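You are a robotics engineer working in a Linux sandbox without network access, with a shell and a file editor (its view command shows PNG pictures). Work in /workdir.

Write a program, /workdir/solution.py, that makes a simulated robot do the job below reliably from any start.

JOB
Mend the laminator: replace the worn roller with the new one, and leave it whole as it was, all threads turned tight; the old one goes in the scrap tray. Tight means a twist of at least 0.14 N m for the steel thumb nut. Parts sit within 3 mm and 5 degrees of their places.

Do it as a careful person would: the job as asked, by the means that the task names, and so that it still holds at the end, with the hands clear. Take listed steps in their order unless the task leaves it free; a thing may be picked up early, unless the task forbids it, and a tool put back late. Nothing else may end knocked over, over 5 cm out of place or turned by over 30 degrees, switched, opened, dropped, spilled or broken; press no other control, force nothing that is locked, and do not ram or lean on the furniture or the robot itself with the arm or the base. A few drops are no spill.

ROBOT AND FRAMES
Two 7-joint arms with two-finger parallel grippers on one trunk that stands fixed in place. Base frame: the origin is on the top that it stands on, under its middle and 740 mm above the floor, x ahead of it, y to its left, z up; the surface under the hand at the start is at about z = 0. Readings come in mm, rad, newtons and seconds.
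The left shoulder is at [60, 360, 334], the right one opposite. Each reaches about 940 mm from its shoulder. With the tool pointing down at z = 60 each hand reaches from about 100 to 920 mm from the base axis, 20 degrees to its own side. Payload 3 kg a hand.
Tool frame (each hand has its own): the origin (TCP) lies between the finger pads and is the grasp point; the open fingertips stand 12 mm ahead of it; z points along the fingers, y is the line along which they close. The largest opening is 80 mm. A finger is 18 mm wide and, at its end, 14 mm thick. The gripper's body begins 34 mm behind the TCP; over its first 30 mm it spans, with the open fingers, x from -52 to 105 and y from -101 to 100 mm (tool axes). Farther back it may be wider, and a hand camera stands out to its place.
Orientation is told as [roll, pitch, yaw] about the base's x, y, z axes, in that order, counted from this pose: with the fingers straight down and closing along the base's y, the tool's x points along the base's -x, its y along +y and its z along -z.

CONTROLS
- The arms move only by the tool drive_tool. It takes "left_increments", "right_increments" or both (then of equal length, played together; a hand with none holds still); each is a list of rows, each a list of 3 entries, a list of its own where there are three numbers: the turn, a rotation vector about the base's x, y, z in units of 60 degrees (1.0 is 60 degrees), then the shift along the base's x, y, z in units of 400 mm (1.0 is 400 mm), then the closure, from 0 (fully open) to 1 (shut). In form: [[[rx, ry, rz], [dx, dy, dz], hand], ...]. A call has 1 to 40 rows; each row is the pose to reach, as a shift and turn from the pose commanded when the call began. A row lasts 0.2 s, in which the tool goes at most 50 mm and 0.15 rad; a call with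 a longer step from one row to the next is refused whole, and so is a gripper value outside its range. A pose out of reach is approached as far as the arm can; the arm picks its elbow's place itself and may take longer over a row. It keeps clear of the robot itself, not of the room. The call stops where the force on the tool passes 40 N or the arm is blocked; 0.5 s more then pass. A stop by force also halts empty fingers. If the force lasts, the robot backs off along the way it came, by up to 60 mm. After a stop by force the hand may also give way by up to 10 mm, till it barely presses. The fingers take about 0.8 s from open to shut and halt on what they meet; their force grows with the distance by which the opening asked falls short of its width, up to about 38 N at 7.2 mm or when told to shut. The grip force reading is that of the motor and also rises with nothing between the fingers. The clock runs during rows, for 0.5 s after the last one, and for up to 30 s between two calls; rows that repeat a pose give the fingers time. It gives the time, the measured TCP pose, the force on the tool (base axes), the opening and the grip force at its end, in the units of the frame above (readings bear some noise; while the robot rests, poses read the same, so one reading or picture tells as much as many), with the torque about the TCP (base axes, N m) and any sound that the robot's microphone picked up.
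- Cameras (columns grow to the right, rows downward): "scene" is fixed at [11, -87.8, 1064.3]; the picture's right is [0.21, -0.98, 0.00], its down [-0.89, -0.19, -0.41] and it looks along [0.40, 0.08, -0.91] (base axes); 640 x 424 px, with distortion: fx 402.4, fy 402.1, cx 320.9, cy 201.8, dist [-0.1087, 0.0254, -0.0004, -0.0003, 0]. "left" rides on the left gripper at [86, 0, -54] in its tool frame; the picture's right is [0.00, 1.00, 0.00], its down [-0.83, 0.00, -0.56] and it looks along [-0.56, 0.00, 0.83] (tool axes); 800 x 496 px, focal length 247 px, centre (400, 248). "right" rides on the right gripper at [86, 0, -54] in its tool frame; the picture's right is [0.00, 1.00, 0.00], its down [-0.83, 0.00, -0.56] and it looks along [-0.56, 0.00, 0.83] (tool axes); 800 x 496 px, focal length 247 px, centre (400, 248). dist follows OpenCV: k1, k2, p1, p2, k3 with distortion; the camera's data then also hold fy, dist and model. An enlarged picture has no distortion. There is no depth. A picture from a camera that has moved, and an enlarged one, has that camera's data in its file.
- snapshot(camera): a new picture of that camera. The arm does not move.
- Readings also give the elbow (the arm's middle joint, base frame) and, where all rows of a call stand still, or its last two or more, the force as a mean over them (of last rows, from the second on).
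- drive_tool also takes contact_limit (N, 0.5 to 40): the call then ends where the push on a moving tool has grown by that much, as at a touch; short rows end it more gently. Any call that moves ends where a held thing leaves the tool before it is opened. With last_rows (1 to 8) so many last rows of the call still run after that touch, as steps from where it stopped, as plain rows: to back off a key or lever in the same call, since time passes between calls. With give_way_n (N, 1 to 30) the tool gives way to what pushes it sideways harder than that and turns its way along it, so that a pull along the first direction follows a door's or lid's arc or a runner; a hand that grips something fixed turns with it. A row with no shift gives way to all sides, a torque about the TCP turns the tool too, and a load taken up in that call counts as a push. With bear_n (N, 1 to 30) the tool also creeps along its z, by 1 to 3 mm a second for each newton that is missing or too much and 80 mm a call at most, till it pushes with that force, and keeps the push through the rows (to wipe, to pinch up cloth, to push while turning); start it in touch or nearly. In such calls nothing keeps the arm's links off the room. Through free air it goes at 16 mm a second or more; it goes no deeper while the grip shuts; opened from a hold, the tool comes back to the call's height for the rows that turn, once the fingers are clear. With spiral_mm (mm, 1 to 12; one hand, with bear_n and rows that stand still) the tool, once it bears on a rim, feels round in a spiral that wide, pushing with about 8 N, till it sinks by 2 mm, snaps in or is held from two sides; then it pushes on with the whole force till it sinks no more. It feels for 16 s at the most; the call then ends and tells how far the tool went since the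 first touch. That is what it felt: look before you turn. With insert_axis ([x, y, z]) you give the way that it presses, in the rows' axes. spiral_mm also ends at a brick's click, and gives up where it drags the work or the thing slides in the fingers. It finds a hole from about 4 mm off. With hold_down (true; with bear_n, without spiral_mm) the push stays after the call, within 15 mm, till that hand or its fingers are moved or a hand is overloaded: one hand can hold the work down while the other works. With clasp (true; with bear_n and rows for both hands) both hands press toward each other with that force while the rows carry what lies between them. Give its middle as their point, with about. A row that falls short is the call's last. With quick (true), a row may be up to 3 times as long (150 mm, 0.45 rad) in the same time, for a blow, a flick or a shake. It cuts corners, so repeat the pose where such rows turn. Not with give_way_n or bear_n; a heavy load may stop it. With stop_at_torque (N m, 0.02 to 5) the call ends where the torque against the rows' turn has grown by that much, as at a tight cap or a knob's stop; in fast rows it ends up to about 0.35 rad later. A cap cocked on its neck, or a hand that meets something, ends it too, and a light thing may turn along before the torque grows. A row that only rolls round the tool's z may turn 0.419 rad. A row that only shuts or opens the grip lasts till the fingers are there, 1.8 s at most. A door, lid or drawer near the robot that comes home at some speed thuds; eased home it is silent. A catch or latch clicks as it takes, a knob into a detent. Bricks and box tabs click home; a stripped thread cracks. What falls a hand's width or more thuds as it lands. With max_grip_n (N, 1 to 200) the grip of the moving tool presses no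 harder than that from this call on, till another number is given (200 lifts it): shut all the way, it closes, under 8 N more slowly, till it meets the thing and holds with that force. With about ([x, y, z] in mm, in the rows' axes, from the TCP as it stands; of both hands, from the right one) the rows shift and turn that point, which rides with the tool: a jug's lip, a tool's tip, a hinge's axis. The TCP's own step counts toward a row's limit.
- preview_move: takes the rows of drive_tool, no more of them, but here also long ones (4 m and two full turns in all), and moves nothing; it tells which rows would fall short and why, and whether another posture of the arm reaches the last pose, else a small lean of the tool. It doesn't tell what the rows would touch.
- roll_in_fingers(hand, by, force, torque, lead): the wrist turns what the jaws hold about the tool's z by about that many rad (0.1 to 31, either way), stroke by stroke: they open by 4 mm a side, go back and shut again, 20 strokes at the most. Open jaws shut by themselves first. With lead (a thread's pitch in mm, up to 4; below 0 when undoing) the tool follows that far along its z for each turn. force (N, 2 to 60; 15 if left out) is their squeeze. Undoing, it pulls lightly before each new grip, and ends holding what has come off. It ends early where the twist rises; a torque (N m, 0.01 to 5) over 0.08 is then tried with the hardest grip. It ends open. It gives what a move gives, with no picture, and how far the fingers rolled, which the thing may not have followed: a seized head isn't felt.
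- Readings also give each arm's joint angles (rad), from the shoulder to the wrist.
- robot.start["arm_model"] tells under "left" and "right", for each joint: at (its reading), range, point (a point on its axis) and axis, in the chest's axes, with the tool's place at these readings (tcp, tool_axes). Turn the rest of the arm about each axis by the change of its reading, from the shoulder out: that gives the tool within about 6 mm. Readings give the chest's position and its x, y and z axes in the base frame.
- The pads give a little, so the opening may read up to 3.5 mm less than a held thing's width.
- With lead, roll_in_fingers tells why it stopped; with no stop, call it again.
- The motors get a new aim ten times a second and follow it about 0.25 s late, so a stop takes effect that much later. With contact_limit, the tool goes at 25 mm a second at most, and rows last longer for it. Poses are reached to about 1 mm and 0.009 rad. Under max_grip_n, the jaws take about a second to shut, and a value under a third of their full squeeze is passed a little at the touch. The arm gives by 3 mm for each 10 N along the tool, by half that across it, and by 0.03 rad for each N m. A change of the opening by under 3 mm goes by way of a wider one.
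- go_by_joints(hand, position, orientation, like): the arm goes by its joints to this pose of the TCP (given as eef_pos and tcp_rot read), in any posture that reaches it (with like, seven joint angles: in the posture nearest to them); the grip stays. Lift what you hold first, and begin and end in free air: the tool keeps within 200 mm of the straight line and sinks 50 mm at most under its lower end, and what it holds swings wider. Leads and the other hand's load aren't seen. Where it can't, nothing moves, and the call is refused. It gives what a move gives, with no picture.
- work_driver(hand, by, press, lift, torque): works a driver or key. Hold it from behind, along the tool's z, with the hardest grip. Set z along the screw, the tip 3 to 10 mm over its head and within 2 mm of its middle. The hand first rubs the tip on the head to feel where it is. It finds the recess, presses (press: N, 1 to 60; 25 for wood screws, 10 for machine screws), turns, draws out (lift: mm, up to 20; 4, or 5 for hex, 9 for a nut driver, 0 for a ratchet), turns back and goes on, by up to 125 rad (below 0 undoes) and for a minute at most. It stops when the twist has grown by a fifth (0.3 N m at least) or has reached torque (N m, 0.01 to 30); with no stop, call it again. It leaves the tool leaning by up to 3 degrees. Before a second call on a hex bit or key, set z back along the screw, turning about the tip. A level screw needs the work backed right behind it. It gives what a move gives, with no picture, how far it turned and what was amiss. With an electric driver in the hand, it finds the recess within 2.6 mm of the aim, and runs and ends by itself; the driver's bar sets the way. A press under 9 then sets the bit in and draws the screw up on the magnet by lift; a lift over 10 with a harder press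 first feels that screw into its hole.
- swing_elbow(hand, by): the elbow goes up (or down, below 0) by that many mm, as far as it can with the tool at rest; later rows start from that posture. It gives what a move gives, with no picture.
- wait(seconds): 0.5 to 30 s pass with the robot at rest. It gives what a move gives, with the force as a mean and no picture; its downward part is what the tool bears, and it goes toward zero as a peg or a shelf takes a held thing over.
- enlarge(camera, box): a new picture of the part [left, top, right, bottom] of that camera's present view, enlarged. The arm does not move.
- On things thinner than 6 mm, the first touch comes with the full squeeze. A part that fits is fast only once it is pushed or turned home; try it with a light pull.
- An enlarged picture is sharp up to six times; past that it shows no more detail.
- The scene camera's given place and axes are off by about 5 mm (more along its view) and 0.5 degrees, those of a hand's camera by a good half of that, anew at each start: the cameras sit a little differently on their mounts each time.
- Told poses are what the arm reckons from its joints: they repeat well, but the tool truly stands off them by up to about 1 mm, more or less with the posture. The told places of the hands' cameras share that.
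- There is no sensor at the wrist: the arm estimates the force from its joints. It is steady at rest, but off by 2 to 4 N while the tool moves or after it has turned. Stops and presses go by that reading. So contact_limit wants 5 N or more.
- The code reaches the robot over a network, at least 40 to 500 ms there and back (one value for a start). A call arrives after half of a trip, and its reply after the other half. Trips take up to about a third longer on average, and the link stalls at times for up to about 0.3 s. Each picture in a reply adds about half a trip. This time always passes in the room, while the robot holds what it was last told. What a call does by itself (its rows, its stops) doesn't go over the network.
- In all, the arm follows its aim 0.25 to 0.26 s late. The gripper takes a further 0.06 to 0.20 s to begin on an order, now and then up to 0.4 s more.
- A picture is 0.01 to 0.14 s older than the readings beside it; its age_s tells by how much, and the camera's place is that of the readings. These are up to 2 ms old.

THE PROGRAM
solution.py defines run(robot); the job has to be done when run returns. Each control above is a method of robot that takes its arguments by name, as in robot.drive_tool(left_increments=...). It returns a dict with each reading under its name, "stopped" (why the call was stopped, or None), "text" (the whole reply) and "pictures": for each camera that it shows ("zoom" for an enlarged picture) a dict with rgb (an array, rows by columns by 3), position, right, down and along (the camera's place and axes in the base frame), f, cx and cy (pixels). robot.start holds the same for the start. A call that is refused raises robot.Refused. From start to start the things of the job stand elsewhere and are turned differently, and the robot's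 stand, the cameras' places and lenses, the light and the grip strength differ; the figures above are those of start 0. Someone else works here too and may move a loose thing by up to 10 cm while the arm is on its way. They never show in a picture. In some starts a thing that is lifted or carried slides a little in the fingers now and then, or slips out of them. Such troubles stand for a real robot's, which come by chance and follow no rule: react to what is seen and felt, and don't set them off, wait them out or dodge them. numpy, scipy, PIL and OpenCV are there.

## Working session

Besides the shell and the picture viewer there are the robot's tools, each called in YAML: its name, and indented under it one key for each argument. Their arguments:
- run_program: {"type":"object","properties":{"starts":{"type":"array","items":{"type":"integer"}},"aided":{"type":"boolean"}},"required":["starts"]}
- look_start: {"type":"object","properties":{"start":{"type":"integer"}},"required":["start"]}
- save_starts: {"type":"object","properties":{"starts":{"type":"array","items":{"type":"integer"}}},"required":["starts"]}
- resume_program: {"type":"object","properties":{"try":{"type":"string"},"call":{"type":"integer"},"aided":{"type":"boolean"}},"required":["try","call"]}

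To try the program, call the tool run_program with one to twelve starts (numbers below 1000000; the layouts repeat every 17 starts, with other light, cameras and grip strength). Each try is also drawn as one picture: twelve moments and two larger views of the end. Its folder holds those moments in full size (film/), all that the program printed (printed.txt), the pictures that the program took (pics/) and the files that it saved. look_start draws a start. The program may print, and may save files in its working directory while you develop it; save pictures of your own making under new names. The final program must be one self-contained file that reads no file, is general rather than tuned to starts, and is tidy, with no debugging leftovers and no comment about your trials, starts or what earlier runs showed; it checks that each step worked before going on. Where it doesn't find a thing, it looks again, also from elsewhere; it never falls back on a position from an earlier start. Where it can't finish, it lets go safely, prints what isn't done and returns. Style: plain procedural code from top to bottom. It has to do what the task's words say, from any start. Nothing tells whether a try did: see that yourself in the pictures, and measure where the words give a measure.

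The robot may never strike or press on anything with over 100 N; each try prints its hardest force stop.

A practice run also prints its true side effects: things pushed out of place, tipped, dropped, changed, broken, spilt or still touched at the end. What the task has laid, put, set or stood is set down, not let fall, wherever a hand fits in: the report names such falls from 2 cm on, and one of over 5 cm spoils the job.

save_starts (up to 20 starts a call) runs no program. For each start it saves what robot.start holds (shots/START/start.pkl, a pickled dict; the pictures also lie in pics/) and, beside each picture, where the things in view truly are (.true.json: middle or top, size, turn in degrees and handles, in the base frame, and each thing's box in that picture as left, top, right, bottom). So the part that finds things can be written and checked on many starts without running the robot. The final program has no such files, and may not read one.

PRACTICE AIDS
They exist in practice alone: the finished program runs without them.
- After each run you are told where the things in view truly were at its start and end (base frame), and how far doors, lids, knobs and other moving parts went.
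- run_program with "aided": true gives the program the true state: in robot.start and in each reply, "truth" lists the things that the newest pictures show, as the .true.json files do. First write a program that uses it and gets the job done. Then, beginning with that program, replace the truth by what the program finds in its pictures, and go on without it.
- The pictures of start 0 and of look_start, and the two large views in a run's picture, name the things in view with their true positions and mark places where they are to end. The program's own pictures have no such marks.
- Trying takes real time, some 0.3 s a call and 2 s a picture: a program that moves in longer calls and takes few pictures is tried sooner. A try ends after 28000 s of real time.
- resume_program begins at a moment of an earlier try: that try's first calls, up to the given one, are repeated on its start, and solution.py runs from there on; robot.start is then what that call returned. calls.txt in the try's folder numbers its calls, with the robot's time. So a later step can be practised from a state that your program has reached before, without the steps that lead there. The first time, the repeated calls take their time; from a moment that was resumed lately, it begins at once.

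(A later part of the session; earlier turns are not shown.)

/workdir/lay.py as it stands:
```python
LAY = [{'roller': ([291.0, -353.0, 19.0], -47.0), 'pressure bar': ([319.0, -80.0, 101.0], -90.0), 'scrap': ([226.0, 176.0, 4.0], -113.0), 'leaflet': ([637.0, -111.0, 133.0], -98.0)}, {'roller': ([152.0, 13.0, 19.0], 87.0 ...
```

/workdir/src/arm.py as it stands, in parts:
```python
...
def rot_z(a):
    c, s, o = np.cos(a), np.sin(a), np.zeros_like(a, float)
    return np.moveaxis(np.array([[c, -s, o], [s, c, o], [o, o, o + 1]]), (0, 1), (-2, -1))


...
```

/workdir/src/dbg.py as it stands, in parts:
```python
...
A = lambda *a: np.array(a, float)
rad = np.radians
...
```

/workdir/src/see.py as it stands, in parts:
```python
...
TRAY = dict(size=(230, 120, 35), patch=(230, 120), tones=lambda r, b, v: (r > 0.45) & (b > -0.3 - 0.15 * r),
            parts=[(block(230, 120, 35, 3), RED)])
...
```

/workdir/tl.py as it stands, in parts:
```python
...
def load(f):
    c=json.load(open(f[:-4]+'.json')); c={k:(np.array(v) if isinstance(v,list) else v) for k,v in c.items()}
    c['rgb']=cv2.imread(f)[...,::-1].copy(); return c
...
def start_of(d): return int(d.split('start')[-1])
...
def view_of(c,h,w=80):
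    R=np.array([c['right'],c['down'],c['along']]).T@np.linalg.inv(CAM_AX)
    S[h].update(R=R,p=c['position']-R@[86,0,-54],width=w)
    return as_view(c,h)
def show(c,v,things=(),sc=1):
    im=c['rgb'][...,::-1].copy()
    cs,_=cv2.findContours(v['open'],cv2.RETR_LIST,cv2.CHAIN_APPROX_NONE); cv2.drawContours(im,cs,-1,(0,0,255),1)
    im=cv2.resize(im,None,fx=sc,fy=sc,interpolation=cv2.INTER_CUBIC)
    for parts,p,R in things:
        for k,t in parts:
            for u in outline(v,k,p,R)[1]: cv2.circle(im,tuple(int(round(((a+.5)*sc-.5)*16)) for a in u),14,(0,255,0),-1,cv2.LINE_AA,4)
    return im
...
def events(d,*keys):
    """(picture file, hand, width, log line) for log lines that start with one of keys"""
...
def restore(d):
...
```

run_program:
  starts: [29,30,31,32,33,34,35,36,37,38,39,43]
  aided: true

```text
start 29: the program ran to its end; ended at 1348 s after 396 calls; force stops 0; side effects: none; picture: runs/025_start29/film.png
truly, at the start (base frame, mm): roller middle [212.0, -525.0, 19.0], turned 18.0 degrees; pressure bar middle [319.0, -230.0, 101.0], turned -90.0 degrees; steel thumb nut middle [319.0, -132.0, 117.0], turned -90.0 degrees; steel thumb nut middle [319.0, -328.0, 117.0], turned -90.0 degrees; worn roller middle [319.0, -230.0, 75.0], turned -90.0 degrees; scrap top [213.0, -13.0, 4.0], turned -124.0 degrees; leaflet middle [602.0, -276.0, 133.0], turned -73.0 degrees
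truly, at the end (base frame, mm): roller middle [319.0, -230.0, 75.0], turned -90.0 degrees; pressure bar middle [319.0, -229.0, 101.0], turned -90.0 degrees; steel thumb nut middle [319.0, -132.0, 117.0], turned -135.0 degrees; steel thumb nut middle [319.0, -328.0, 117.0], turned 27.0 degrees; worn roller middle [198.0, -36.0, 23.0], turned -123.0 degrees; scrap top [212.0, -18.0, 4.0], turned -124.0 degrees
Trying again: the left hand fell short: stopped in row 1 (left hand): the held thing left the tool; the commanded pose is now the measured one
Trying again: the new roller does not sit in its place
Done.

start 30: the program ran to its end; ended at 1175 s after 382 calls; force stops 1, the hardest at 40 N; side effects: none; picture: runs/025_start30/film.png
truly, at the start (base frame, mm): roller middle [382.0, -363.0, 19.0], turned -20.0 degrees; pressure bar middle [319.0, -130.0, 101.0], turned -90.0 degrees; steel thumb nut middle [319.0, -32.0, 117.0], turned -90.0 degrees; steel thumb nut middle [319.0, -228.0, 117.0], turned -90.0 degrees; worn roller middle [319.0, -130.0, 75.0], turned -90.0 degrees; scrap top [219.0, 150.0, 4.0], turned -91.0 degrees; leaflet middle [537.0, -66.0, 133.0], turned -75.0 degrees
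truly, at the end (base frame, mm): roller middle [382.0, -363.0, 19.0], turned -20.0 degrees; pressure bar middle [457.0, 265.0, 7.0], turned -150.0 degrees; steel thumb nut middle [184.0, -121.0, 9.0], turned 133.0 degrees; steel thumb nut middle [201.0, -40.0, 9.0], turned -75.0 degrees; worn roller middle [537.0, -448.0, 19.0], turned -120.0 degrees; scrap top [219.0, 150.0, 4.0], turned -91.0 degrees
Trying again: the left hand fell short: stopped in row 2 (left hand): the force on the tool changed by as much as was asked; the commanded pose now lies on the row's line, as far along as the tool got
Trying again: the tray is not where it was
Trying again: the tray is not where it was
Trying again: the tray is not where it was
Trying again: the tray is not where it was
Trying again: the tray is not where it was
Trying again: the tray is not where it was
Stopped: the worn roller could not be brought to the tray. Not done: worn roller to the tray, new roller to the seat, bar to the seat, first nut to the seat, second nut to the seat.

start 31: the program ran to its end; ended at 989 s after 349 calls; force stops 0; side effects: none; picture: runs/025_start31/film.png
truly, at the start (base frame, mm): roller middle [298.0, -491.0, 19.0], turned 135.0 degrees; pressure bar middle [319.0, -130.0, 101.0], turned -90.0 degrees; steel thumb nut middle [319.0, -32.0, 117.0], turned -90.0 degrees; steel thumb nut middle [319.0, -228.0, 117.0], turned -90.0 degrees; worn roller middle [319.0, -130.0, 75.0], turned -90.0 degrees; scrap top [184.0, 143.0, 4.0], turned -105.0 degrees; leaflet middle [536.0, -130.0, 133.0], turned -75.0 degrees
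truly, at the end (base frame, mm): roller middle [298.0, -491.0, 19.0], turned 135.0 degrees; pressure bar middle [464.0, 208.0, 7.0], turned 0.0 degrees; steel thumb nut middle [183.0, -64.0, 9.0], turned -149.0 degrees; steel thumb nut middle [201.0, -145.0, 9.0], turned 108.0 degrees; worn roller middle [376.0, 137.0, 19.0], turned 0.0 degrees; scrap top [184.0, 143.0, 4.0], turned -105.0 degrees
Trying again: the left hand fell short: stopped in row 2 (left hand): the force on the tool changed by as much as was asked; the commanded pose now lies on the row's line, as far along as the tool got
Trying again: the tray is not where it was
Trying again: the tray is not where it was
Trying again: the tray is not where it was
Trying again: the tray is not where it was
Trying again: the tray is not where it was
Trying again: the tray is not where it was
Stopped: the worn roller could not be brought to the tray. Not done: worn roller to the tray, new roller to the seat, bar to the seat, first nut to the seat, second nut to the seat.

start 32: the program ran to its end; ended at 1004 s after 325 calls; force stops 0; side effects: none; picture: runs/025_start32/film.png
truly, at the start (base frame, mm): roller middle [341.0, -396.0, 19.0], turned -58.0 degrees; pressure bar middle [319.0, -30.0, 101.0], turned -90.0 degrees; steel thumb nut middle [319.0, 68.0, 117.0], turned -90.0 degrees; steel thumb nut middle [319.0, -128.0, 117.0], turned -90.0 degrees; worn roller middle [319.0, -30.0, 75.0], turned -90.0 degrees; scrap top [268.0, 236.0, 4.0], turned -73.0 degrees; leaflet middle [551.0, 10.0, 133.0], turned -105.0 degrees
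truly, at the end (base frame, mm): roller middle [341.0, -396.0, 19.0], turned -58.0 degrees; pressure bar middle [496.0, -336.0, 7.0], turned -30.0 degrees; steel thumb nut middle [158.0, 119.0, 9.0], turned 15.0 degrees; steel thumb nut middle [184.0, -129.0, 9.0], turned -45.0 degrees; worn roller middle [175.0, 15.0, 19.0], turned -120.0 degrees; scrap top [268.0, 236.0, 4.0], turned -73.0 degrees
Trying again: the tray is not where it was
Trying again: the tray is not where it was
Trying again: the tray is not where it was
Trying again: the tray is not where it was
Trying again: the tray is not where it was
Trying again: the tray is not where it was
Stopped: the worn roller could not be brought to the tray. Not done: worn roller to the tray, new roller to the seat, bar to the seat, first nut to the seat, second nut to the seat.

start 33: the program ran to its end; ended at 1627 s after 469 calls; force stops 0; side effects: none; picture: runs/025_start33/film.png
truly, at the start (base frame, mm): roller middle [340.0, -419.0, 19.0], turned -50.0 degrees; pressure bar middle [319.0, -130.0, 101.0], turned -90.0 degrees; steel thumb nut middle [319.0, -32.0, 117.0], turned -90.0 degrees; steel thumb nut middle [319.0, -228.0, 117.0], turned -90.0 degrees; worn roller middle [319.0, -130.0, 75.0], turned -90.0 degrees; scrap top [175.0, 128.0, 4.0], turned -75.0 degrees; leaflet middle [623.0, -182.0, 133.0], turned -94.0 degrees
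truly, at the end (base frame, mm): roller middle [319.0, -131.0, 75.0], turned -90.0 degrees; pressure bar middle [318.0, -129.0, 101.0], turned -90.0 degrees; steel thumb nut middle [319.0, -32.0, 117.0], turned -97.0 degrees; steel thumb nut middle [319.0, -228.0, 117.0], turned -90.0 degrees; worn roller middle [171.0, 143.0, 23.0], turned -75.0 degrees; scrap top [175.0, 128.0, 4.0], turned -75.0 degrees
Trying again: the tray is not where it was
Trying again: the tray is not where it was
Trying again: the tray is not where it was
Trying again: the bar is not between the fingers
Done.

start 34: the program ran to its end; ended at 893 s after 302 calls; force stops 0; side effects: none; picture: runs/025_start34/film.png
truly, at the start (base frame, mm): roller middle [291.0, -353.0, 19.0], turned -47.0 degrees; pressure bar middle [319.0, -80.0, 101.0], turned -90.0 degrees; steel thumb nut middle [319.0, 18.0, 117.0], turned -90.0 degrees; steel thumb nut middle [319.0, -178.0, 117.0], turned -90.0 degrees; worn roller middle [319.0, -80.0, 75.0], turned -90.0 degrees; scrap top [226.0, 176.0, 4.0], turned -113.0 degrees; leaflet middle [637.0, -111.0, 133.0], turned -98.0 degrees
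truly, at the end (base frame, mm): roller middle [291.0, -353.0, 19.0], turned -47.0 degrees; pressure bar middle [457.0, 127.0, 45.0], turned -90.0 degrees; steel thumb nut middle [384.0, 136.0, 9.0], turned -122.0 degrees; steel thumb nut middle [184.0, -145.0, 9.0], turned 75.0 degrees; worn roller middle [457.0, 127.0, 19.0], turned -90.0 degrees; scrap top [226.0, 176.0, 4.0], turned -113.0 degrees
Trying again: the left hand fell short: stopped in row 2 (left hand): the force on the tool changed by as much as was asked; the commanded pose now lies on the row's line, as far along as the tool got
Trying again: the left arm was stopped on its way: stopped (left hand): the held thing left the tool; the commanded pose is now the measured one
Trying again: the tray is not where it was
While clearing the hands: the worn roller is not where it was set down
Trying again: the worn roller is not to be seen
Trying again: the worn roller is not to be seen
Trying again: the worn roller is not to be seen
Trying again: the worn roller is not to be seen
Trying again: the worn roller is not to be seen
Stopped: the worn roller could not be brought to the tray. Not done: worn roller to the tray, new roller to the seat, bar to the seat, first nut to the seat, second nut to the seat.

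start 35: the program ran to its end; ended at 1345 s after 472 calls; force stops 0; side effects: none; picture: runs/025_start35/film.png
truly, at the start (base frame, mm): roller middle [152.0, 13.0, 19.0], turned 87.0 degrees; pressure bar middle [319.0, 70.0, 101.0], turned -90.0 degrees; steel thumb nut middle [319.0, 168.0, 117.0], turned -90.0 degrees; steel thumb nut middle [319.0, -28.0, 117.0], turned -90.0 degrees; worn roller middle [319.0, 70.0, 75.0], turned -90.0 degrees; scrap top [233.0, 291.0, 4.0], turned -119.0 degrees; leaflet middle [608.0, 92.0, 133.0], turned -107.0 degrees; scrap tray middle [233.0, 291.0, 18.0], turned -119.0 degrees
truly, at the end (base frame, mm): roller middle [319.0, 70.0, 75.0], turned -90.0 degrees; pressure bar middle [319.0, 69.0, 101.0], turned -90.0 degrees; steel thumb nut middle [392.0, 31.0, 9.0], turned -164.0 degrees; steel thumb nut middle [249.0, -152.0, 9.0], turned -75.0 degrees; worn roller middle [254.0, 299.0, 23.0], turned 60.0 degrees; scrap top [234.0, 292.0, 4.0], turned -119.0 degrees
Trying again: the left arm was stopped on its way: stopped (left hand): the held thing left the tool; the commanded pose is now the measured one
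Trying again: the tray is not where it was
Trying again: the right arm was stopped on its way: stopped (right hand): the held thing left the tool; the commanded pose is now the measured one
Trying again: the new roller does not sit in its place
Trying again: the new roller does not sit in its place
Trying again: the new roller does not sit in its place
Trying again: the new roller does not sit in its place
Trying again: the right arm was stopped on its way: stopped (right hand): the held thing left the tool; the commanded pose is now the measured one
Trying again: the left arm found no clear way
Trying again: the left arm found no clear way
Trying again: the left arm found no clear way
Trying again: the left arm found no clear way
Trying again: the left arm found no clear way
Stopped: the first nut could not be brought to the seat. Not done: first nut to the seat, second nut to the seat.

start 36: the program ran to its end; ended at 1387 s after 518 calls; force stops 0; side effects: none; picture: runs/025_start36/film.png
truly, at the start (base frame, mm): roller middle [162.0, -67.0, 19.0], turned 85.0 degrees; pressure bar middle [319.0, -30.0, 101.0], turned -90.0 degrees; steel thumb nut middle [319.0, 68.0, 117.0], turned -90.0 degrees; steel thumb nut middle [319.0, -128.0, 117.0], turned -90.0 degrees; worn roller middle [319.0, -30.0, 75.0], turned -90.0 degrees; scrap top [249.0, 176.0, 4.0], turned 16.0 degrees; leaflet middle [549.0, 42.0, 133.0], turned -90.0 degrees
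truly, at the end (base frame, mm): roller middle [319.0, -30.0, 75.0], turned 90.0 degrees; pressure bar middle [469.0, -316.0, 7.0], turned -33.0 degrees; steel thumb nut middle [488.0, -280.0, 9.0], turned -171.0 degrees; steel thumb nut middle [288.0, -241.0, 9.0], turned 106.0 degrees; worn roller middle [231.0, 183.0, 23.0], turned -165.0 degrees; scrap top [249.0, 176.0, 4.0], turned 16.0 degrees
Trying again: the right hand fell short: stopped in row 2 (right hand): the force on the tool changed by as much as was asked; the commanded pose now lies on the row's line, as far along as the tool got
Trying again: the left hand fell short: stopped in row 2 (left hand): the force on the tool changed by as much as was asked; the commanded pose now lies on the row's line, as far along as the tool got
Trying again: the tray is not where it was
While clearing the hands: the right arm found no clear way
Trying again: the tray is not where it was
Trying again: the tray is not where it was
While clearing the hands: the right arm found no clear way
Trying again: the tray is not where it was
While clearing the hands: the right arm found no clear way
Trying again: the tray is not where it was
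Trying again: the bar is not between the fingers
Trying again: the right hand fell short: stopped in row 8 (right hand): the force on the tool changed by as much as was asked; the commanded pose now lies on the row's line, as far along as the tool got
Trying again: the right hand fell short: stopped in row 8 (right hand): the force on the tool changed by as much as was asked; the commanded pose now lies on the row's line, as far along as the tool got
Trying again: the right hand fell short: stopped in row 8 (right hand): the force on the tool changed by as much as was asked; the commanded pose now lies on the row's line, as far along as the tool got
Trying again: the right hand fell short: stopped in row 8 (right hand): the force on the tool changed by as much as was asked; the commanded pose now lies on the row's line, as far along as the tool got
Trying again: the right hand fell short: stopped in row 8 (right hand): the force on the tool changed by as much as was asked; the commanded pose now lies on the row's line, as far along as the tool got
Stopped: the bar could not be brought to the seat. Not done: bar to the seat, first nut to the seat, second nut to the seat.

start 37: the program ran to its end; ended at 940 s after 343 calls; force stops 0; side effects: none; picture: runs/025_start37/film.png
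truly, at the start (base frame, mm): roller middle [306.0, -397.0, 19.0], turned 162.0 degrees; pressure bar middle [319.0, -130.0, 101.0], turned -90.0 degrees; steel thumb nut middle [319.0, -32.0, 117.0], turned -90.0 degrees; steel thumb nut middle [319.0, -228.0, 117.0], turned -90.0 degrees; worn roller middle [319.0, -130.0, 75.0], turned -90.0 degrees; scrap top [198.0, 149.0, 4.0], turned -56.0 degrees; leaflet middle [607.0, -126.0, 133.0], turned -108.0 degrees
truly, at the end (base frame, mm): roller middle [306.0, -397.0, 19.0], turned 162.0 degrees; pressure bar middle [407.0, 193.0, 7.0], turned -30.0 degrees; steel thumb nut middle [401.0, 72.0, 9.0], turned 105.0 degrees; steel thumb nut middle [185.0, -145.0, 9.0], turned -15.0 degrees; worn roller middle [464.0, -489.0, 19.0], turned -120.0 degrees; scrap top [198.0, 149.0, 4.0], turned -56.0 degrees
Trying again: the tray is not where it was
While clearing the hands: the right arm found no clear way
Trying again: the tray is not where it was
Trying again: the tray is not where it was
Trying again: the tray is not where it was
Trying again: the worn roller is not between the fingers
Trying again: the tray is not where it was
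Stopped: the worn roller could not be brought to the tray. Not done: worn roller to the tray, new roller to the seat, bar to the seat, first nut to the seat, second nut to the seat.

start 38: the program ran to its end; ended at 963 s after 341 calls; force stops 0; side effects: none; picture: runs/025_start38/film.png
truly, at the start (base frame, mm): roller middle [113.0, -184.0, 19.0], turned -59.0 degrees; pressure bar middle [269.0, -180.0, 101.0], turned -90.0 degrees; steel thumb nut middle [269.0, -82.0, 117.0], turned -90.0 degrees; steel thumb nut middle [269.0, -278.0, 117.0], turned -90.0 degrees; worn roller middle [269.0, -180.0, 75.0], turned -90.0 degrees; scrap top [159.0, 122.0, 4.0], turned -91.0 degrees; leaflet middle [479.0, -152.0, 133.0], turned -76.0 degrees
truly, at the end (base frame, mm): roller middle [113.0, -184.0, 19.0], turned -59.0 degrees; pressure bar middle [432.0, 280.0, 7.0], turned -180.0 degrees; steel thumb nut middle [438.0, 177.0, 9.0], turned -135.0 degrees; steel thumb nut middle [161.0, -105.0, 9.0], turned 15.0 degrees; worn roller middle [288.0, 145.0, 19.0], turned 90.0 degrees; scrap top [159.0, 121.0, 4.0], turned -91.0 degrees
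Trying again: the tray is not where it was
Trying again: the left hand fell short: stopped in row 8 (left hand): the force on the tool changed by as much as was asked; the commanded pose now lies on the row's line, as far along as the tool got
Trying again: the tray is not where it was
Trying again: the tray is not where it was
Trying again: the tray is not where it was
Trying again: the tray is not where it was
Stopped: the worn roller could not be brought to the tray. Not done: worn roller to the tray, new roller to the seat, bar to the seat, first nut to the seat, second nut to the seat.

start 39: the program ran to its end; ended at 1244 s after 414 calls; force stops 0; side effects: none; picture: runs/025_start39/film.png
truly, at the start (base frame, mm): roller middle [324.0, -496.0, 19.0], turned 79.0 degrees; pressure bar middle [319.0, -130.0, 101.0], turned -90.0 degrees; steel thumb nut middle [319.0, -32.0, 117.0], turned -90.0 degrees; steel thumb nut middle [319.0, -228.0, 117.0], turned -90.0 degrees; worn roller middle [319.0, -130.0, 75.0], turned -90.0 degrees; scrap top [228.0, 185.0, 4.0], turned -123.0 degrees; leaflet middle [557.0, -131.0, 133.0], turned -94.0 degrees
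truly, at the end (base frame, mm): roller middle [319.0, -130.0, 75.0], turned -90.0 degrees; pressure bar middle [320.0, -129.0, 101.0], turned -90.0 degrees; steel thumb nut middle [319.0, -32.0, 117.0], turned -105.0 degrees; steel thumb nut middle [-2.0, -58.0, 15.0], turned 86.0 degrees; worn roller middle [229.0, 191.0, 23.0], turned 57.0 degrees; scrap top [228.0, 186.0, 4.0], turned -123.0 degrees
Trying again: the new roller does not sit in its place
Trying again: the new roller does not sit in its place
Trying again: the left arm was stopped on its way: stopped (left hand): the held thing left the tool; the commanded pose is now the measured one
Trying again: the left arm was stopped on its way: stopped (left hand): the held thing left the tool; the commanded pose is now the measured one
Trying again: the second nut is not where it was
Trying again: the second nut is not where it was
Trying again: the second nut is not where it was
Trying again: the second nut is not where it was
Stopped: the second nut could not be brought to the seat. Not done: second nut to the seat.

start 43: the program ran to its end; ended at 1301 s after 353 calls; force stops 1, the hardest at 40 N; side effects: none; picture: runs/025_start43/film.png
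truly, at the start (base frame, mm): roller middle [228.0, -471.0, 19.0], turned 140.0 degrees; pressure bar middle [319.0, -230.0, 101.0], turned -90.0 degrees; steel thumb nut middle [319.0, -132.0, 117.0], turned -90.0 degrees; steel thumb nut middle [319.0, -328.0, 117.0], turned -90.0 degrees; worn roller middle [319.0, -230.0, 75.0], turned -90.0 degrees; scrap top [240.0, 42.0, 4.0], turned -79.0 degrees; leaflet middle [634.0, -337.0, 133.0], turned -91.0 degrees
truly, at the end (base frame, mm): roller middle [319.0, -230.0, 75.0], turned -90.0 degrees; pressure bar middle [320.0, -229.0, 101.0], turned -90.0 degrees; steel thumb nut middle [319.0, -132.0, 117.0], turned -144.0 degrees; steel thumb nut middle [319.0, -328.0, 117.0], turned 128.0 degrees; worn roller middle [239.0, 25.0, 23.0], turned -79.0 degrees; scrap top [240.0, 41.0, 4.0], turned -79.0 degrees
Trying again: the left hand fell short: stopped in row 8 (left hand): the force on the tool passed its limit at 40 N (the readings are from after the stop); the commanded pose is now the measured one
Done.
```

```bash
cd /workdir; for d in runs/025_*; do echo == $d; grep -E "spot tray" $d/log.txt | cut -c1-140 | awk '{print}' | uniq | awk '/no spot/||NR<3{print} !/no spot/{split($0,a,"support "); if (a[2]+0<0.7) print}' | head -8; done
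```

```text
== runs/025_start29
spot tray score 1.00 support 1.00 [212.81 -18.68  17.5 ] 56.4 |T scrap [213, -13, 4] y-124.0 tNone zNone
spot tray score 0.99 support 1.00 [210.89 -17.58  17.5 ] 56.3 |T scrap [213, -13, 4] y-124.0 tNone zNone
== runs/025_start30
spot tray score 1.00 support 1.00 [215.22 147.01  17.5 ] 89.1 |T scrap [219, 150, 4] y-91.0 tNone zNone
spot tray score 1.00 support 1.00 [216.92 150.02  17.5 ] 89.0 |T scrap [219, 150, 4] y-91.0 tNone zNone
no spot tray score 0.25 [224.  144.   17.5] |T scrap [219, 150, 4] y-91.0 tNone zNone; scrap  [219, 150, 18] y-91.0 t0 z[0.0, 35.0]
no spot tray score 0.25 [221.33 133.33  17.5 ] |T scrap [219, 150, 4] y-91.0 tNone zNone; scrap  [219, 150, 18] y-91.0 t0 z[0.0, 35.0]
no spot tray score 0.25 [224.  136.   17.5] |T scrap [219, 150, 4] y-91.0 tNone zNone; scrap  [219, 150, 18] y-91.0 t0 z[0.0, 35.0]
no spot tray score 0.25 [221.33 144.    17.5 ] |T scrap [219, 150, 4] y-91.0 tNone zNone; scrap  [219, 150, 18] y-91.0 t0 z[0.0, 35.0]
no spot tray score 0.24 [221.33 133.33  17.5 ] |T scrap [219, 150, 4] y-91.0 tNone zNone; scrap  [219, 150, 18] y-91.0 t0 z[0.0, 35.0]
no spot tray score 0.25 [224.  136.   17.5] |T scrap [219, 150, 4] y-91.0 tNone zNone; scrap  [219, 150, 18] y-91.0 t0 z[0.0, 35.0]
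== runs/025_start31
spot tray score 1.00 support 1.00 [179.65 139.26  17.5 ] 74.9 |T scrap [184, 143, 4] y-105.0 tNone zNone
spot tray score 0.99 support 0.99 [183.75 146.37  17.5 ] 75.9 |T scrap [184, 143, 4] y-105.0 tNone zNone
no spot tray score 0.30 [184.   138.67  17.5 ] |T scrap [184, 143, 4] y-105.0 tNone zNone; scrap  [184, 143, 18] y-105.0 t0 z[0.0, 35.0]
no spot tray score 0.29 [184.  136.   17.5] |T scrap [184, 143, 4] y-105.0 tNone zNone; scrap  [184, 143, 18] y-105.0 t0 z[0.0, 35.0]
no spot tray score 0.28 [184.  136.   17.5] |T scrap [184, 143, 4] y-105.0 tNone zNone; scrap  [184, 143, 18] y-105.0 t0 z[0.0, 35.0]
no spot tray score 0.29 [184.  136.   17.5] |T scrap [184, 143, 4] y-105.0 tNone zNone; scrap  [184, 143, 18] y-105.0 t0 z[0.0, 35.0]
no spot tray score 0.29 [184.  136.   17.5] |T scrap [184, 143, 4] y-105.0 tNone zNone; scrap  [184, 143, 18] y-105.0 t0 z[0.0, 35.0]
no spot tray score 0.28 [184.  136.   17.5] |T scrap [184, 143, 4] y-105.0 tNone zNone; scrap  [184, 143, 18] y-105.0 t0 z[0.0, 35.0]
== runs/025_start32
spot tray score 0.99 support 0.99 [267.74 233.37  17.5 ] 106.6 |T scrap [268, 236, 4] y-73.0 tNone zNone
spot tray score 0.99 support 1.00 [267.58 235.04  17.5 ] 106.8 |T scrap [268, 236, 4] y-73.0 tNone zNone
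no spot tray score 0.28 [272.   221.33  17.5 ] |T scrap [268, 236, 4] y-73.0 tNone zNone; scrap  [268, 236, 18] y-73.0 t0 z[0.0, 35.0]
no spot tray score 0.26 [274.67 221.33  17.5 ] |T scrap [268, 236, 4] y-73.0 tNone zNone; scrap  [268, 236, 18] y-73.0 t0 z[0.0, 35.0]
no spot tray score 0.26 [274.67 221.33  17.5 ] |T scrap [268, 236, 4] y-73.0 tNone zNone; scrap  [268, 236, 18] y-73.0 t0 z[0.0, 35.0]
no spot tray score 0.26 [272.   234.67  17.5 ] |T scrap [268, 236, 4] y-73.0 tNone zNone; scrap  [268, 236, 18] y-73.0 t0 z[0.0, 35.0]
no spot tray score 0.25 [272.   234.67  17.5 ] |T scrap [268, 236, 4] y-73.0 tNone zNone; scrap  [268, 236, 18] y-73.0 t0 z[0.0, 35.0]
no spot tray score 0.26 [272.   234.67  17.5 ] |T scrap [268, 236, 4] y-73.0 tNone zNone; scrap  [268, 236, 18] y-73.0 t0 z[0.0, 35.0]
== runs/025_start33
spot tray score 1.00 support 1.00 [173.32 126.67  17.5 ] 104.8 |T scrap [175, 128, 4] y-75.0 tNone zNone
spot tray score 1.00 support 1.00 [173.31 127.06  17.5 ] 104.8 |T scrap [175, 128, 4] y-75.0 tNone zNone
no spot tray score 0.24 [176.   117.33  17.5 ] |T scrap [175, 128, 4] y-75.0 tNone zNone; scrap  [175, 128, 18] y-75.0 t0 z[0.0, 35.0]
no spot tray score 0.23 [184.   80.   17.5] |T scrap [175, 128, 4] y-75.0 tNone zNone; scrap  [175, 128, 18] y-75.0 t0 z[0.0, 35.0]
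spot tray score 0.31 support 0.63 [171.09 142.37  17.5 ] 105.5 |T scrap [175, 128, 4] y-75.0 tNone zNone; scrap  [175, 128, 18] y-75.0 t0 z[
no spot tray score 0.28 [176.  112.   17.5] |T scrap [175, 128, 4] y-75.0 tNone zNone; scrap  [175, 128, 18] y-75.0 t0 z[0.0, 35.0]
== runs/025_start34
spot tray score 1.00 support 0.99 [230.39 174.24  17.5 ] 68.0 |T scrap [226, 176, 4] y-113.0 tNone zNone
spot tray score 0.99 support 0.99 [225.62 175.43  17.5 ] 67.9 |T scrap [226, 176, 4] y-113.0 tNone zNone
no spot tray score 0.10 [208.   133.33  17.5 ] |T scrap [226, 176, 4] y-113.0 tNone zNone; scrap  [226, 176, 18] y-113.0 t0 z[0.0, 35.0]
== runs/025_start35
spot tray score 0.99 support 1.00 [230.03 290.2   17.5 ] 60.8 |T scrap [233, 291, 4] y-119.0 tNone zNone
spot tray score 0.99 support 1.00 [235.11 291.52  17.5 ] 60.7 |T scrap [233, 291, 4] y-119.0 tNone zNone
no spot tray score 0.25 [229.33 285.33  17.5 ] |T scrap [233, 291, 4] y-119.0 tNone zNone; scrap  [233, 291, 18] y-119.0 t0 z[0.0, 35.0]
== runs/025_start36
spot tray score 1.00 support 1.00 [244.21 172.69  17.5 ] 15.6 |T scrap [249, 176, 4] y16.0 tNone zNone
spot tray score 0.99 support 1.00 [248.77 175.58  17.5 ] 15.5 |T scrap [249, 176, 4] y16.0 tNone zNone
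no spot tray score 0.26 [242.67 170.67  17.5 ] |T scrap [249, 176, 4] y16.0 tNone zNone; scrap  [249, 176, 18] y16.0 t0 z[0.0, 35.0]
no spot tray score 0.27 [242.67 170.67  17.5 ] |T scrap [249, 176, 4] y16.0 tNone zNone; scrap  [249, 176, 18] y16.0 t0 z[0.0, 35.0]
no spot tray score 0.25 [237.33 170.67  17.5 ] |T scrap [249, 176, 4] y16.0 tNone zNone; scrap  [249, 176, 18] y16.0 t0 z[0.0, 35.0]
no spot tray score 0.26 [240.   170.67  17.5 ] |T scrap [249, 176, 4] y16.0 tNone zNone; scrap  [249, 176, 18] y16.0 t0 z[0.0, 35.0]
no spot tray score 0.26 [240.   170.67  17.5 ] |T scrap [249, 176, 4] y16.0 tNone zNone; scrap  [249, 176, 18] y16.0 t0 z[0.0, 35.0]
== runs/025_start37
spot tray score 1.00 support 1.00 [196.47 143.99  17.5 ] 122.8 |T scrap [198, 149, 4] y-56.0 tNone zNone
spot tray score 1.00 support 1.00 [196.21 144.16  17.5 ] 123.3 |T scrap [198, 149, 4] y-56.0 tNone zNone
no spot tray score 0.26 [202.67 149.33  17.5 ] |T scrap [198, 149, 4] y-56.0 tNone zNone; scrap  [198, 149, 18] y-56.0 t0 z[0.0, 35.0]
no spot tray score 0.25 [210.67 136.    17.5 ] |T scrap [198, 149, 4] y-56.0 tNone zNone; scrap  [198, 149, 18] y-56.0 t0 z[0.0, 35.0]
no spot tray score 0.26 [210.67 138.67  17.5 ] |T scrap [198, 149, 4] y-56.0 tNone zNone; scrap  [198, 149, 18] y-56.0 t0 z[0.0, 35.0]
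no spot tray score 0.25 [210.67 136.    17.5 ] |T scrap [198, 149, 4] y-56.0 tNone zNone; scrap  [198, 149, 18] y-56.0 t0 z[0.0, 35.0]
no spot tray score 0.25 [210.67 136.    17.5 ] |T scrap [198, 149, 4] y-56.0 tNone zNone; scrap  [198, 149, 18] y-56.0 t0 z[0.0, 35.0]
== runs/025_start38
spot tray score 1.00 support 0.96 [161.39 124.38  17.5 ] 87.4 |T scrap [159, 122, 4] y-91.0 tNone zNone
spot tray score 0.99 support 1.00 [157.11 121.62  17.5 ] 88.3 |T scrap [159, 122, 4] y-91.0 tNone zNone
no spot tray score 0.27 [157.33 109.33  17.5 ] |T scrap [159, 122, 4] y-91.0 tNone zNone; scrap  [159, 122, 18] y-91.0 t0 z[0.0, 35.0]
no spot tray score 0.27 [157.33 104.    17.5 ] |T scrap [159, 121, 4] y-91.0 tNone zNone; scrap  [159, 121, 18] y-91.0 t0 z[0.0, 35.0]
no spot tray score 0.23 [157.33 112.    17.5 ] |T scrap [159, 121, 4] y-91.0 tNone zNone; scrap  [159, 121, 18] y-91.0 t0 z[0.0, 35.0]
no spot tray score 0.23 [160.  112.   17.5] |T scrap [159, 121, 4] y-91.0 tNone zNone; scrap  [159, 121, 18] y-91.0 t0 z[0.0, 35.0]
no spot tray score 0.23 [162.67 112.    17.5 ] |T scrap [159, 121, 4] y-91.0 tNone zNone; scrap  [159, 121, 18] y-91.0 t0 z[0.0, 35.0]
== runs/025_start39
spot tray score 1.00 support 1.00 [230.31 184.67  17.5 ] 57.3 |T scrap [228, 185, 4] y-123.0 tNone zNone
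spot tray score 0.99 support 1.00 [230.73 185.87  17.5 ] 57.3 |T scrap [228, 185, 4] y-123.0 tNone zNone
spot tray score 0.32 support 0.64 [234.11 197.13  17.5 ] 56.9 |T scrap [228, 185, 4] y-123.0 tNone zNone; scrap  [228, 185, 18] y-123.0 t0 z
== runs/025_start43
spot tray score 1.00 support 1.00 [233.02  35.22  17.5 ] 100.8 |T scrap [240, 42, 4] y-79.0 tNone zNone
spot tray score 0.99 support 1.00 [237.09  40.4   17.5 ] 100.6 |T scrap [240, 42, 4] y-79.0 tNone zNone
```

```bash
cd /workdir && cat > t18.py <<'E'
from tl import *
ims=[]
for d in sorted(glob.glob('runs/025_*')):
    restore(d); k=0
    for f,h,w,l in events(d,'TROUBLE the tray is not','xx'):
        pass
    ev=events(d,'no spot tray')
    for f,h,w,l in ev[:1]:
        c=load(f); v=view_of(c,h,33)
        t=LAY[start_of(d)%17]['scrap']
        im=show(c,v,[(TRAY['parts'],A(*t[0][:2],17.5),rot_z(rad(t[1])))],0.65)
        cv2.putText(im,d[-7:]+' '+l[:30],(3,14),0,.5,(0,255,255)); ims.append(im)
while len(ims)%3: ims.append(0*ims[0])
cv2.imwrite('v/a.png',np.vstack([np.hstack(ims[i:i+3]) for i in range(0,len(ims),3)]))
E
python3 t18.py
```

```text
(no output)
```

View /workdir/v/a.png

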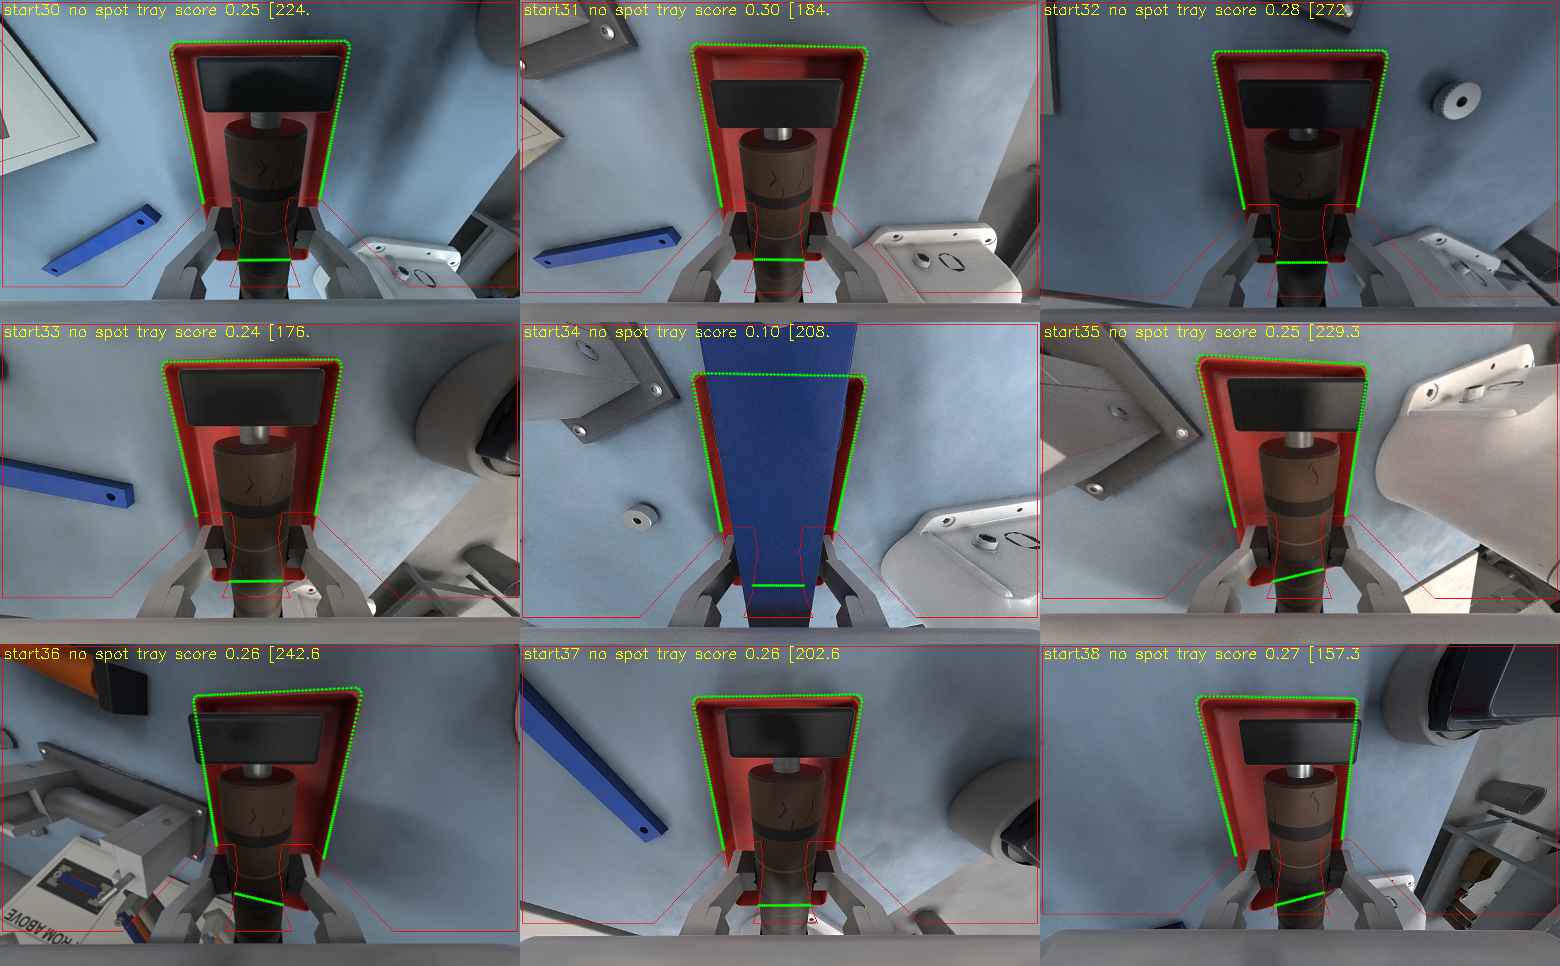

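```bash
cd /workdir && for s in 30 31 34 36; do echo == $s; grep -n -B7 -E "^TROUBLE.*row 2" runs/025_start$s/log.txt | grep -v "^[0-9]*-pic" | cut -c1-260; done; grep -n "passed its limit" runs/025_start30/log.txt | cut -c1-300
```

```text
== 30
74-roll left [318.7 -32.2 132.5] 28.8 -9.425 the force on the tool passed its limit at 40 N (the readings are from after the stop); the commanded pose is now the measured one 304.8
76-on stud support 0.98 [-0.6  -0.84  8.52] [-0.34 -0.16 16.  ] |T steel  [319, -32, 124] y-65.0 t0 z[116.0, 133.0]; steel  [319, -228, 117] y-90.0 t0 z[108.0, 125.0]
77-glide left [319.04 -32.04 131.52] -> [318.8 -32.3 131.5] F [-1.   1.3 -1.2] w 47.7 [ 0.71  0.14  0.27  2.5  -0.08  0.5   1.76] {} None [] 307.3
78-glide left None -> [318.8 -32.3 131.5] F [-1.3   1.62 -1.03] w 28.8 [ 0.71  0.14  0.27  2.5  -0.08  0.5   1.76] {'max_grip_n': 200} None [] 308.6
79-glide left [318.8 -32.3 139.5] -> [318.8 -32.3 131.5] F [ 2.1  0.6 -1. ] w 28.8 [ 0.71  0.14  0.27  2.5  -0.08  0.51  1.76] {'contact_limit': 15} stopped in row 2 (left hand): the force on the tool changed by as much as was asked; the commanded pose now lie
81:TROUBLE the left hand fell short: stopped in row 2 (left hand): the force on the tool changed by as much as was asked; the commanded pose now lies on the row's line, as far along as the tool got |T roller [382, -363, 19] y-20.0 t0 z[0.0, 38.0]; pressu [319,
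== 31
114-roll left [ 319.1 -228.2  130.8] 44.8 -15.708 None 505.1
116-on stud support 0.97 [-0.21 -1.26  7.44] [ 0.03 -0.79 14.3 ] |T steel  [183, -64, 9] y-149.0 t0 z[0.0, 17.0]; steel  [319, -228, 123] y-135.0 t0 z[114.0, 131.0]
117-glide left [ 319.07 -227.41  130.44] -> [ 318.7 -227.4  131.4] F [4.8 4.  3.7] w 47.8 [ 1.42  0.56 -0.29  1.85  0.21  0.76  2.07] {} None [] 506.9
118-glide left None -> [ 319.1 -227.8  131.6] F [5.26 2.14 3.92] w 28.7 [ 1.42  0.56 -0.28  1.85  0.22  0.76  2.06] {'max_grip_n': 200} None [] 508.1
119-glide left [ 319.1 -227.8  139.6] -> [ 319.2 -227.8  131.7] F [ 0.4 -0.8  0.4] w 28.7 [ 1.49  0.57 -0.36  1.85  0.28  0.77  2.02] {'contact_limit': 15} stopped in row 2 (left hand): the force on the tool changed by as much as was asked; the commanded pose 
121:TROUBLE the left hand fell short: stopped in row 2 (left hand): the force on the tool changed by as much as was asked; the commanded pose now lies on the row's line, as far along as the tool got |T roller [298, -491, 19] y135.0 t0 z[0.0, 38.0]; pressu [319
== 34
113-roll left [ 318.8 -178.6  129.9] 44.7 -15.708 None 480.7
115-on stud support 1.00 [-1.2  -1.69  7.58] [-0.68 -0.66 13.4 ] |T steel  [384, 136, 9] y-122.0 t0 z[0.0, 17.0]; steel  [319, -178, 123] y-164.0 t0 z[114.0, 131.0]
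116-glide left [ 319.48 -177.94  130.58] -> [ 319.3 -178.2  131.2] F [-0.4 -1.8  4. ] w 47.9 [ 1.35  0.44 -0.23  2.04  0.15  0.68  2.09] {} None [] 482.7
117-glide left None -> [ 319.2 -178.1  131.2] F [-1.04 -1.26  4.06] w 28.8 [ 1.35  0.44 -0.23  2.04  0.15  0.68  2.09] {'max_grip_n': 200} None [] 484.5
118-glide left [ 319.2 -178.1  139.2] -> [ 319.2 -178.1  131.2] F [ 0.   0.  -0.3] w 28.8 [ 1.37  0.44 -0.25  2.04  0.17  0.68  2.08] {'contact_limit': 15} stopped in row 2 (left hand): the force on the tool changed by as much as was asked; the commanded pose 
120:TROUBLE the left hand fell short: stopped in row 2 (left hand): the force on the tool changed by as much as was asked; the commanded pose now lies on the row's line, as far along as the tool got |T roller [291, -353, 19] y-47.0 t0 z[0.0, 38.0]; pressu [319
== 36
70-roll right [318.7  68.4 130.9] 44.8 -15.708 None 253.2
72-on stud support 0.98 [-1.17  1.2   7.55] [-0.65 -0.26 14.4 ] |T steel  [319, 68, 123] y-113.0 t0 z[115.0, 132.0]; steel  [319, -128, 117] y-90.0 t0 z[108.0, 125.0]
73-glide right [319.35  68.66 130.55] -> [319.6  68.9 130.6] F [ 0.  -0.7 -1.5] w 47.8 [-0.17  0.55  1.16  2.34 -0.81  0.73 -3.5 ] {} None [] 255.6
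74-glide right None -> [318.6  68.6 130.5] F [-1.68 -1.03 -1.38] w 28.5 [-0.17  0.55  1.16  2.34 -0.81  0.73 -3.5 ] {'max_grip_n': 200} None [] 256.9
75-glide right [318.6  68.6 138.5] -> [318.5  68.6 130.6] F [ 0.1 -0.5 -0.1] w 28.8 [-0.17  0.55  1.16  2.34 -0.81  0.73 -3.5 ] {'contact_limit': 15} stopped in row 2 (right hand): the force on the tool changed by as much as was asked; the commanded pose now l
77:TROUBLE the right hand fell short: stopped in row 2 (right hand): the force on the tool changed by as much as was asked; the commanded pose now lies on the row's line, as far along as the tool got |T roller [162, -67, 19] y85.0 t0 z[0.0, 38.0]; pressu [319,
--
138-roll left [ 318.8 -128.3  130.6] 44.8 -15.882 None 514.1
140-on stud support 0.93 [-0.53 -0.83  7.42] [ 0.3  -0.23 14.1 ] |T steel  [486, -280, 9] y-171.0 t0 z[0.0, 17.0]; steel  [319, -128, 123] y-65.0 t0 z[115.0, 132.0]
141-glide left [ 318.5  -128.07  130.42] -> [ 318.9 -128.3  130.6] F [-2.1  3.  -0.2] w 47.8 [ 0.93  0.33  0.15  2.21 -0.09  0.61  1.84] {} None [] 515.9
142-glide left None -> [ 318.8 -128.3  130.6] F [-1.53  3.01 -1.63] w 28.8 [ 0.93  0.33  0.15  2.21 -0.08  0.61  1.83] {'max_grip_n': 200} None [] 517.3
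143-glide left [ 318.8 -128.3  138.6] -> [ 318.8 -128.3  130.6] F [ 0.  -1.1 -1. ] w 28.8 [ 0.93  0.33  0.15  2.21 -0.08  0.61  1.83] {'contact_limit': 15} stopped in row 2 (left hand): the force on the tool changed by as much as was asked; the commanded pose 
145:TROUBLE the left hand fell short: stopped in row 2 (left hand): the force on the tool changed by as much as was asked; the commanded pose now lies on the row's line, as far along as the tool got |T roller [162, -67, 19] y85.0 t0 z[0.0, 38.0]; pressu [319, 
74:roll left [318.7 -32.2 132.5] 28.8 -9.425 the force on the tool passed its limit at 40 N (the readings are from after the stop); the commanded pose is now the measured one 304.8
```

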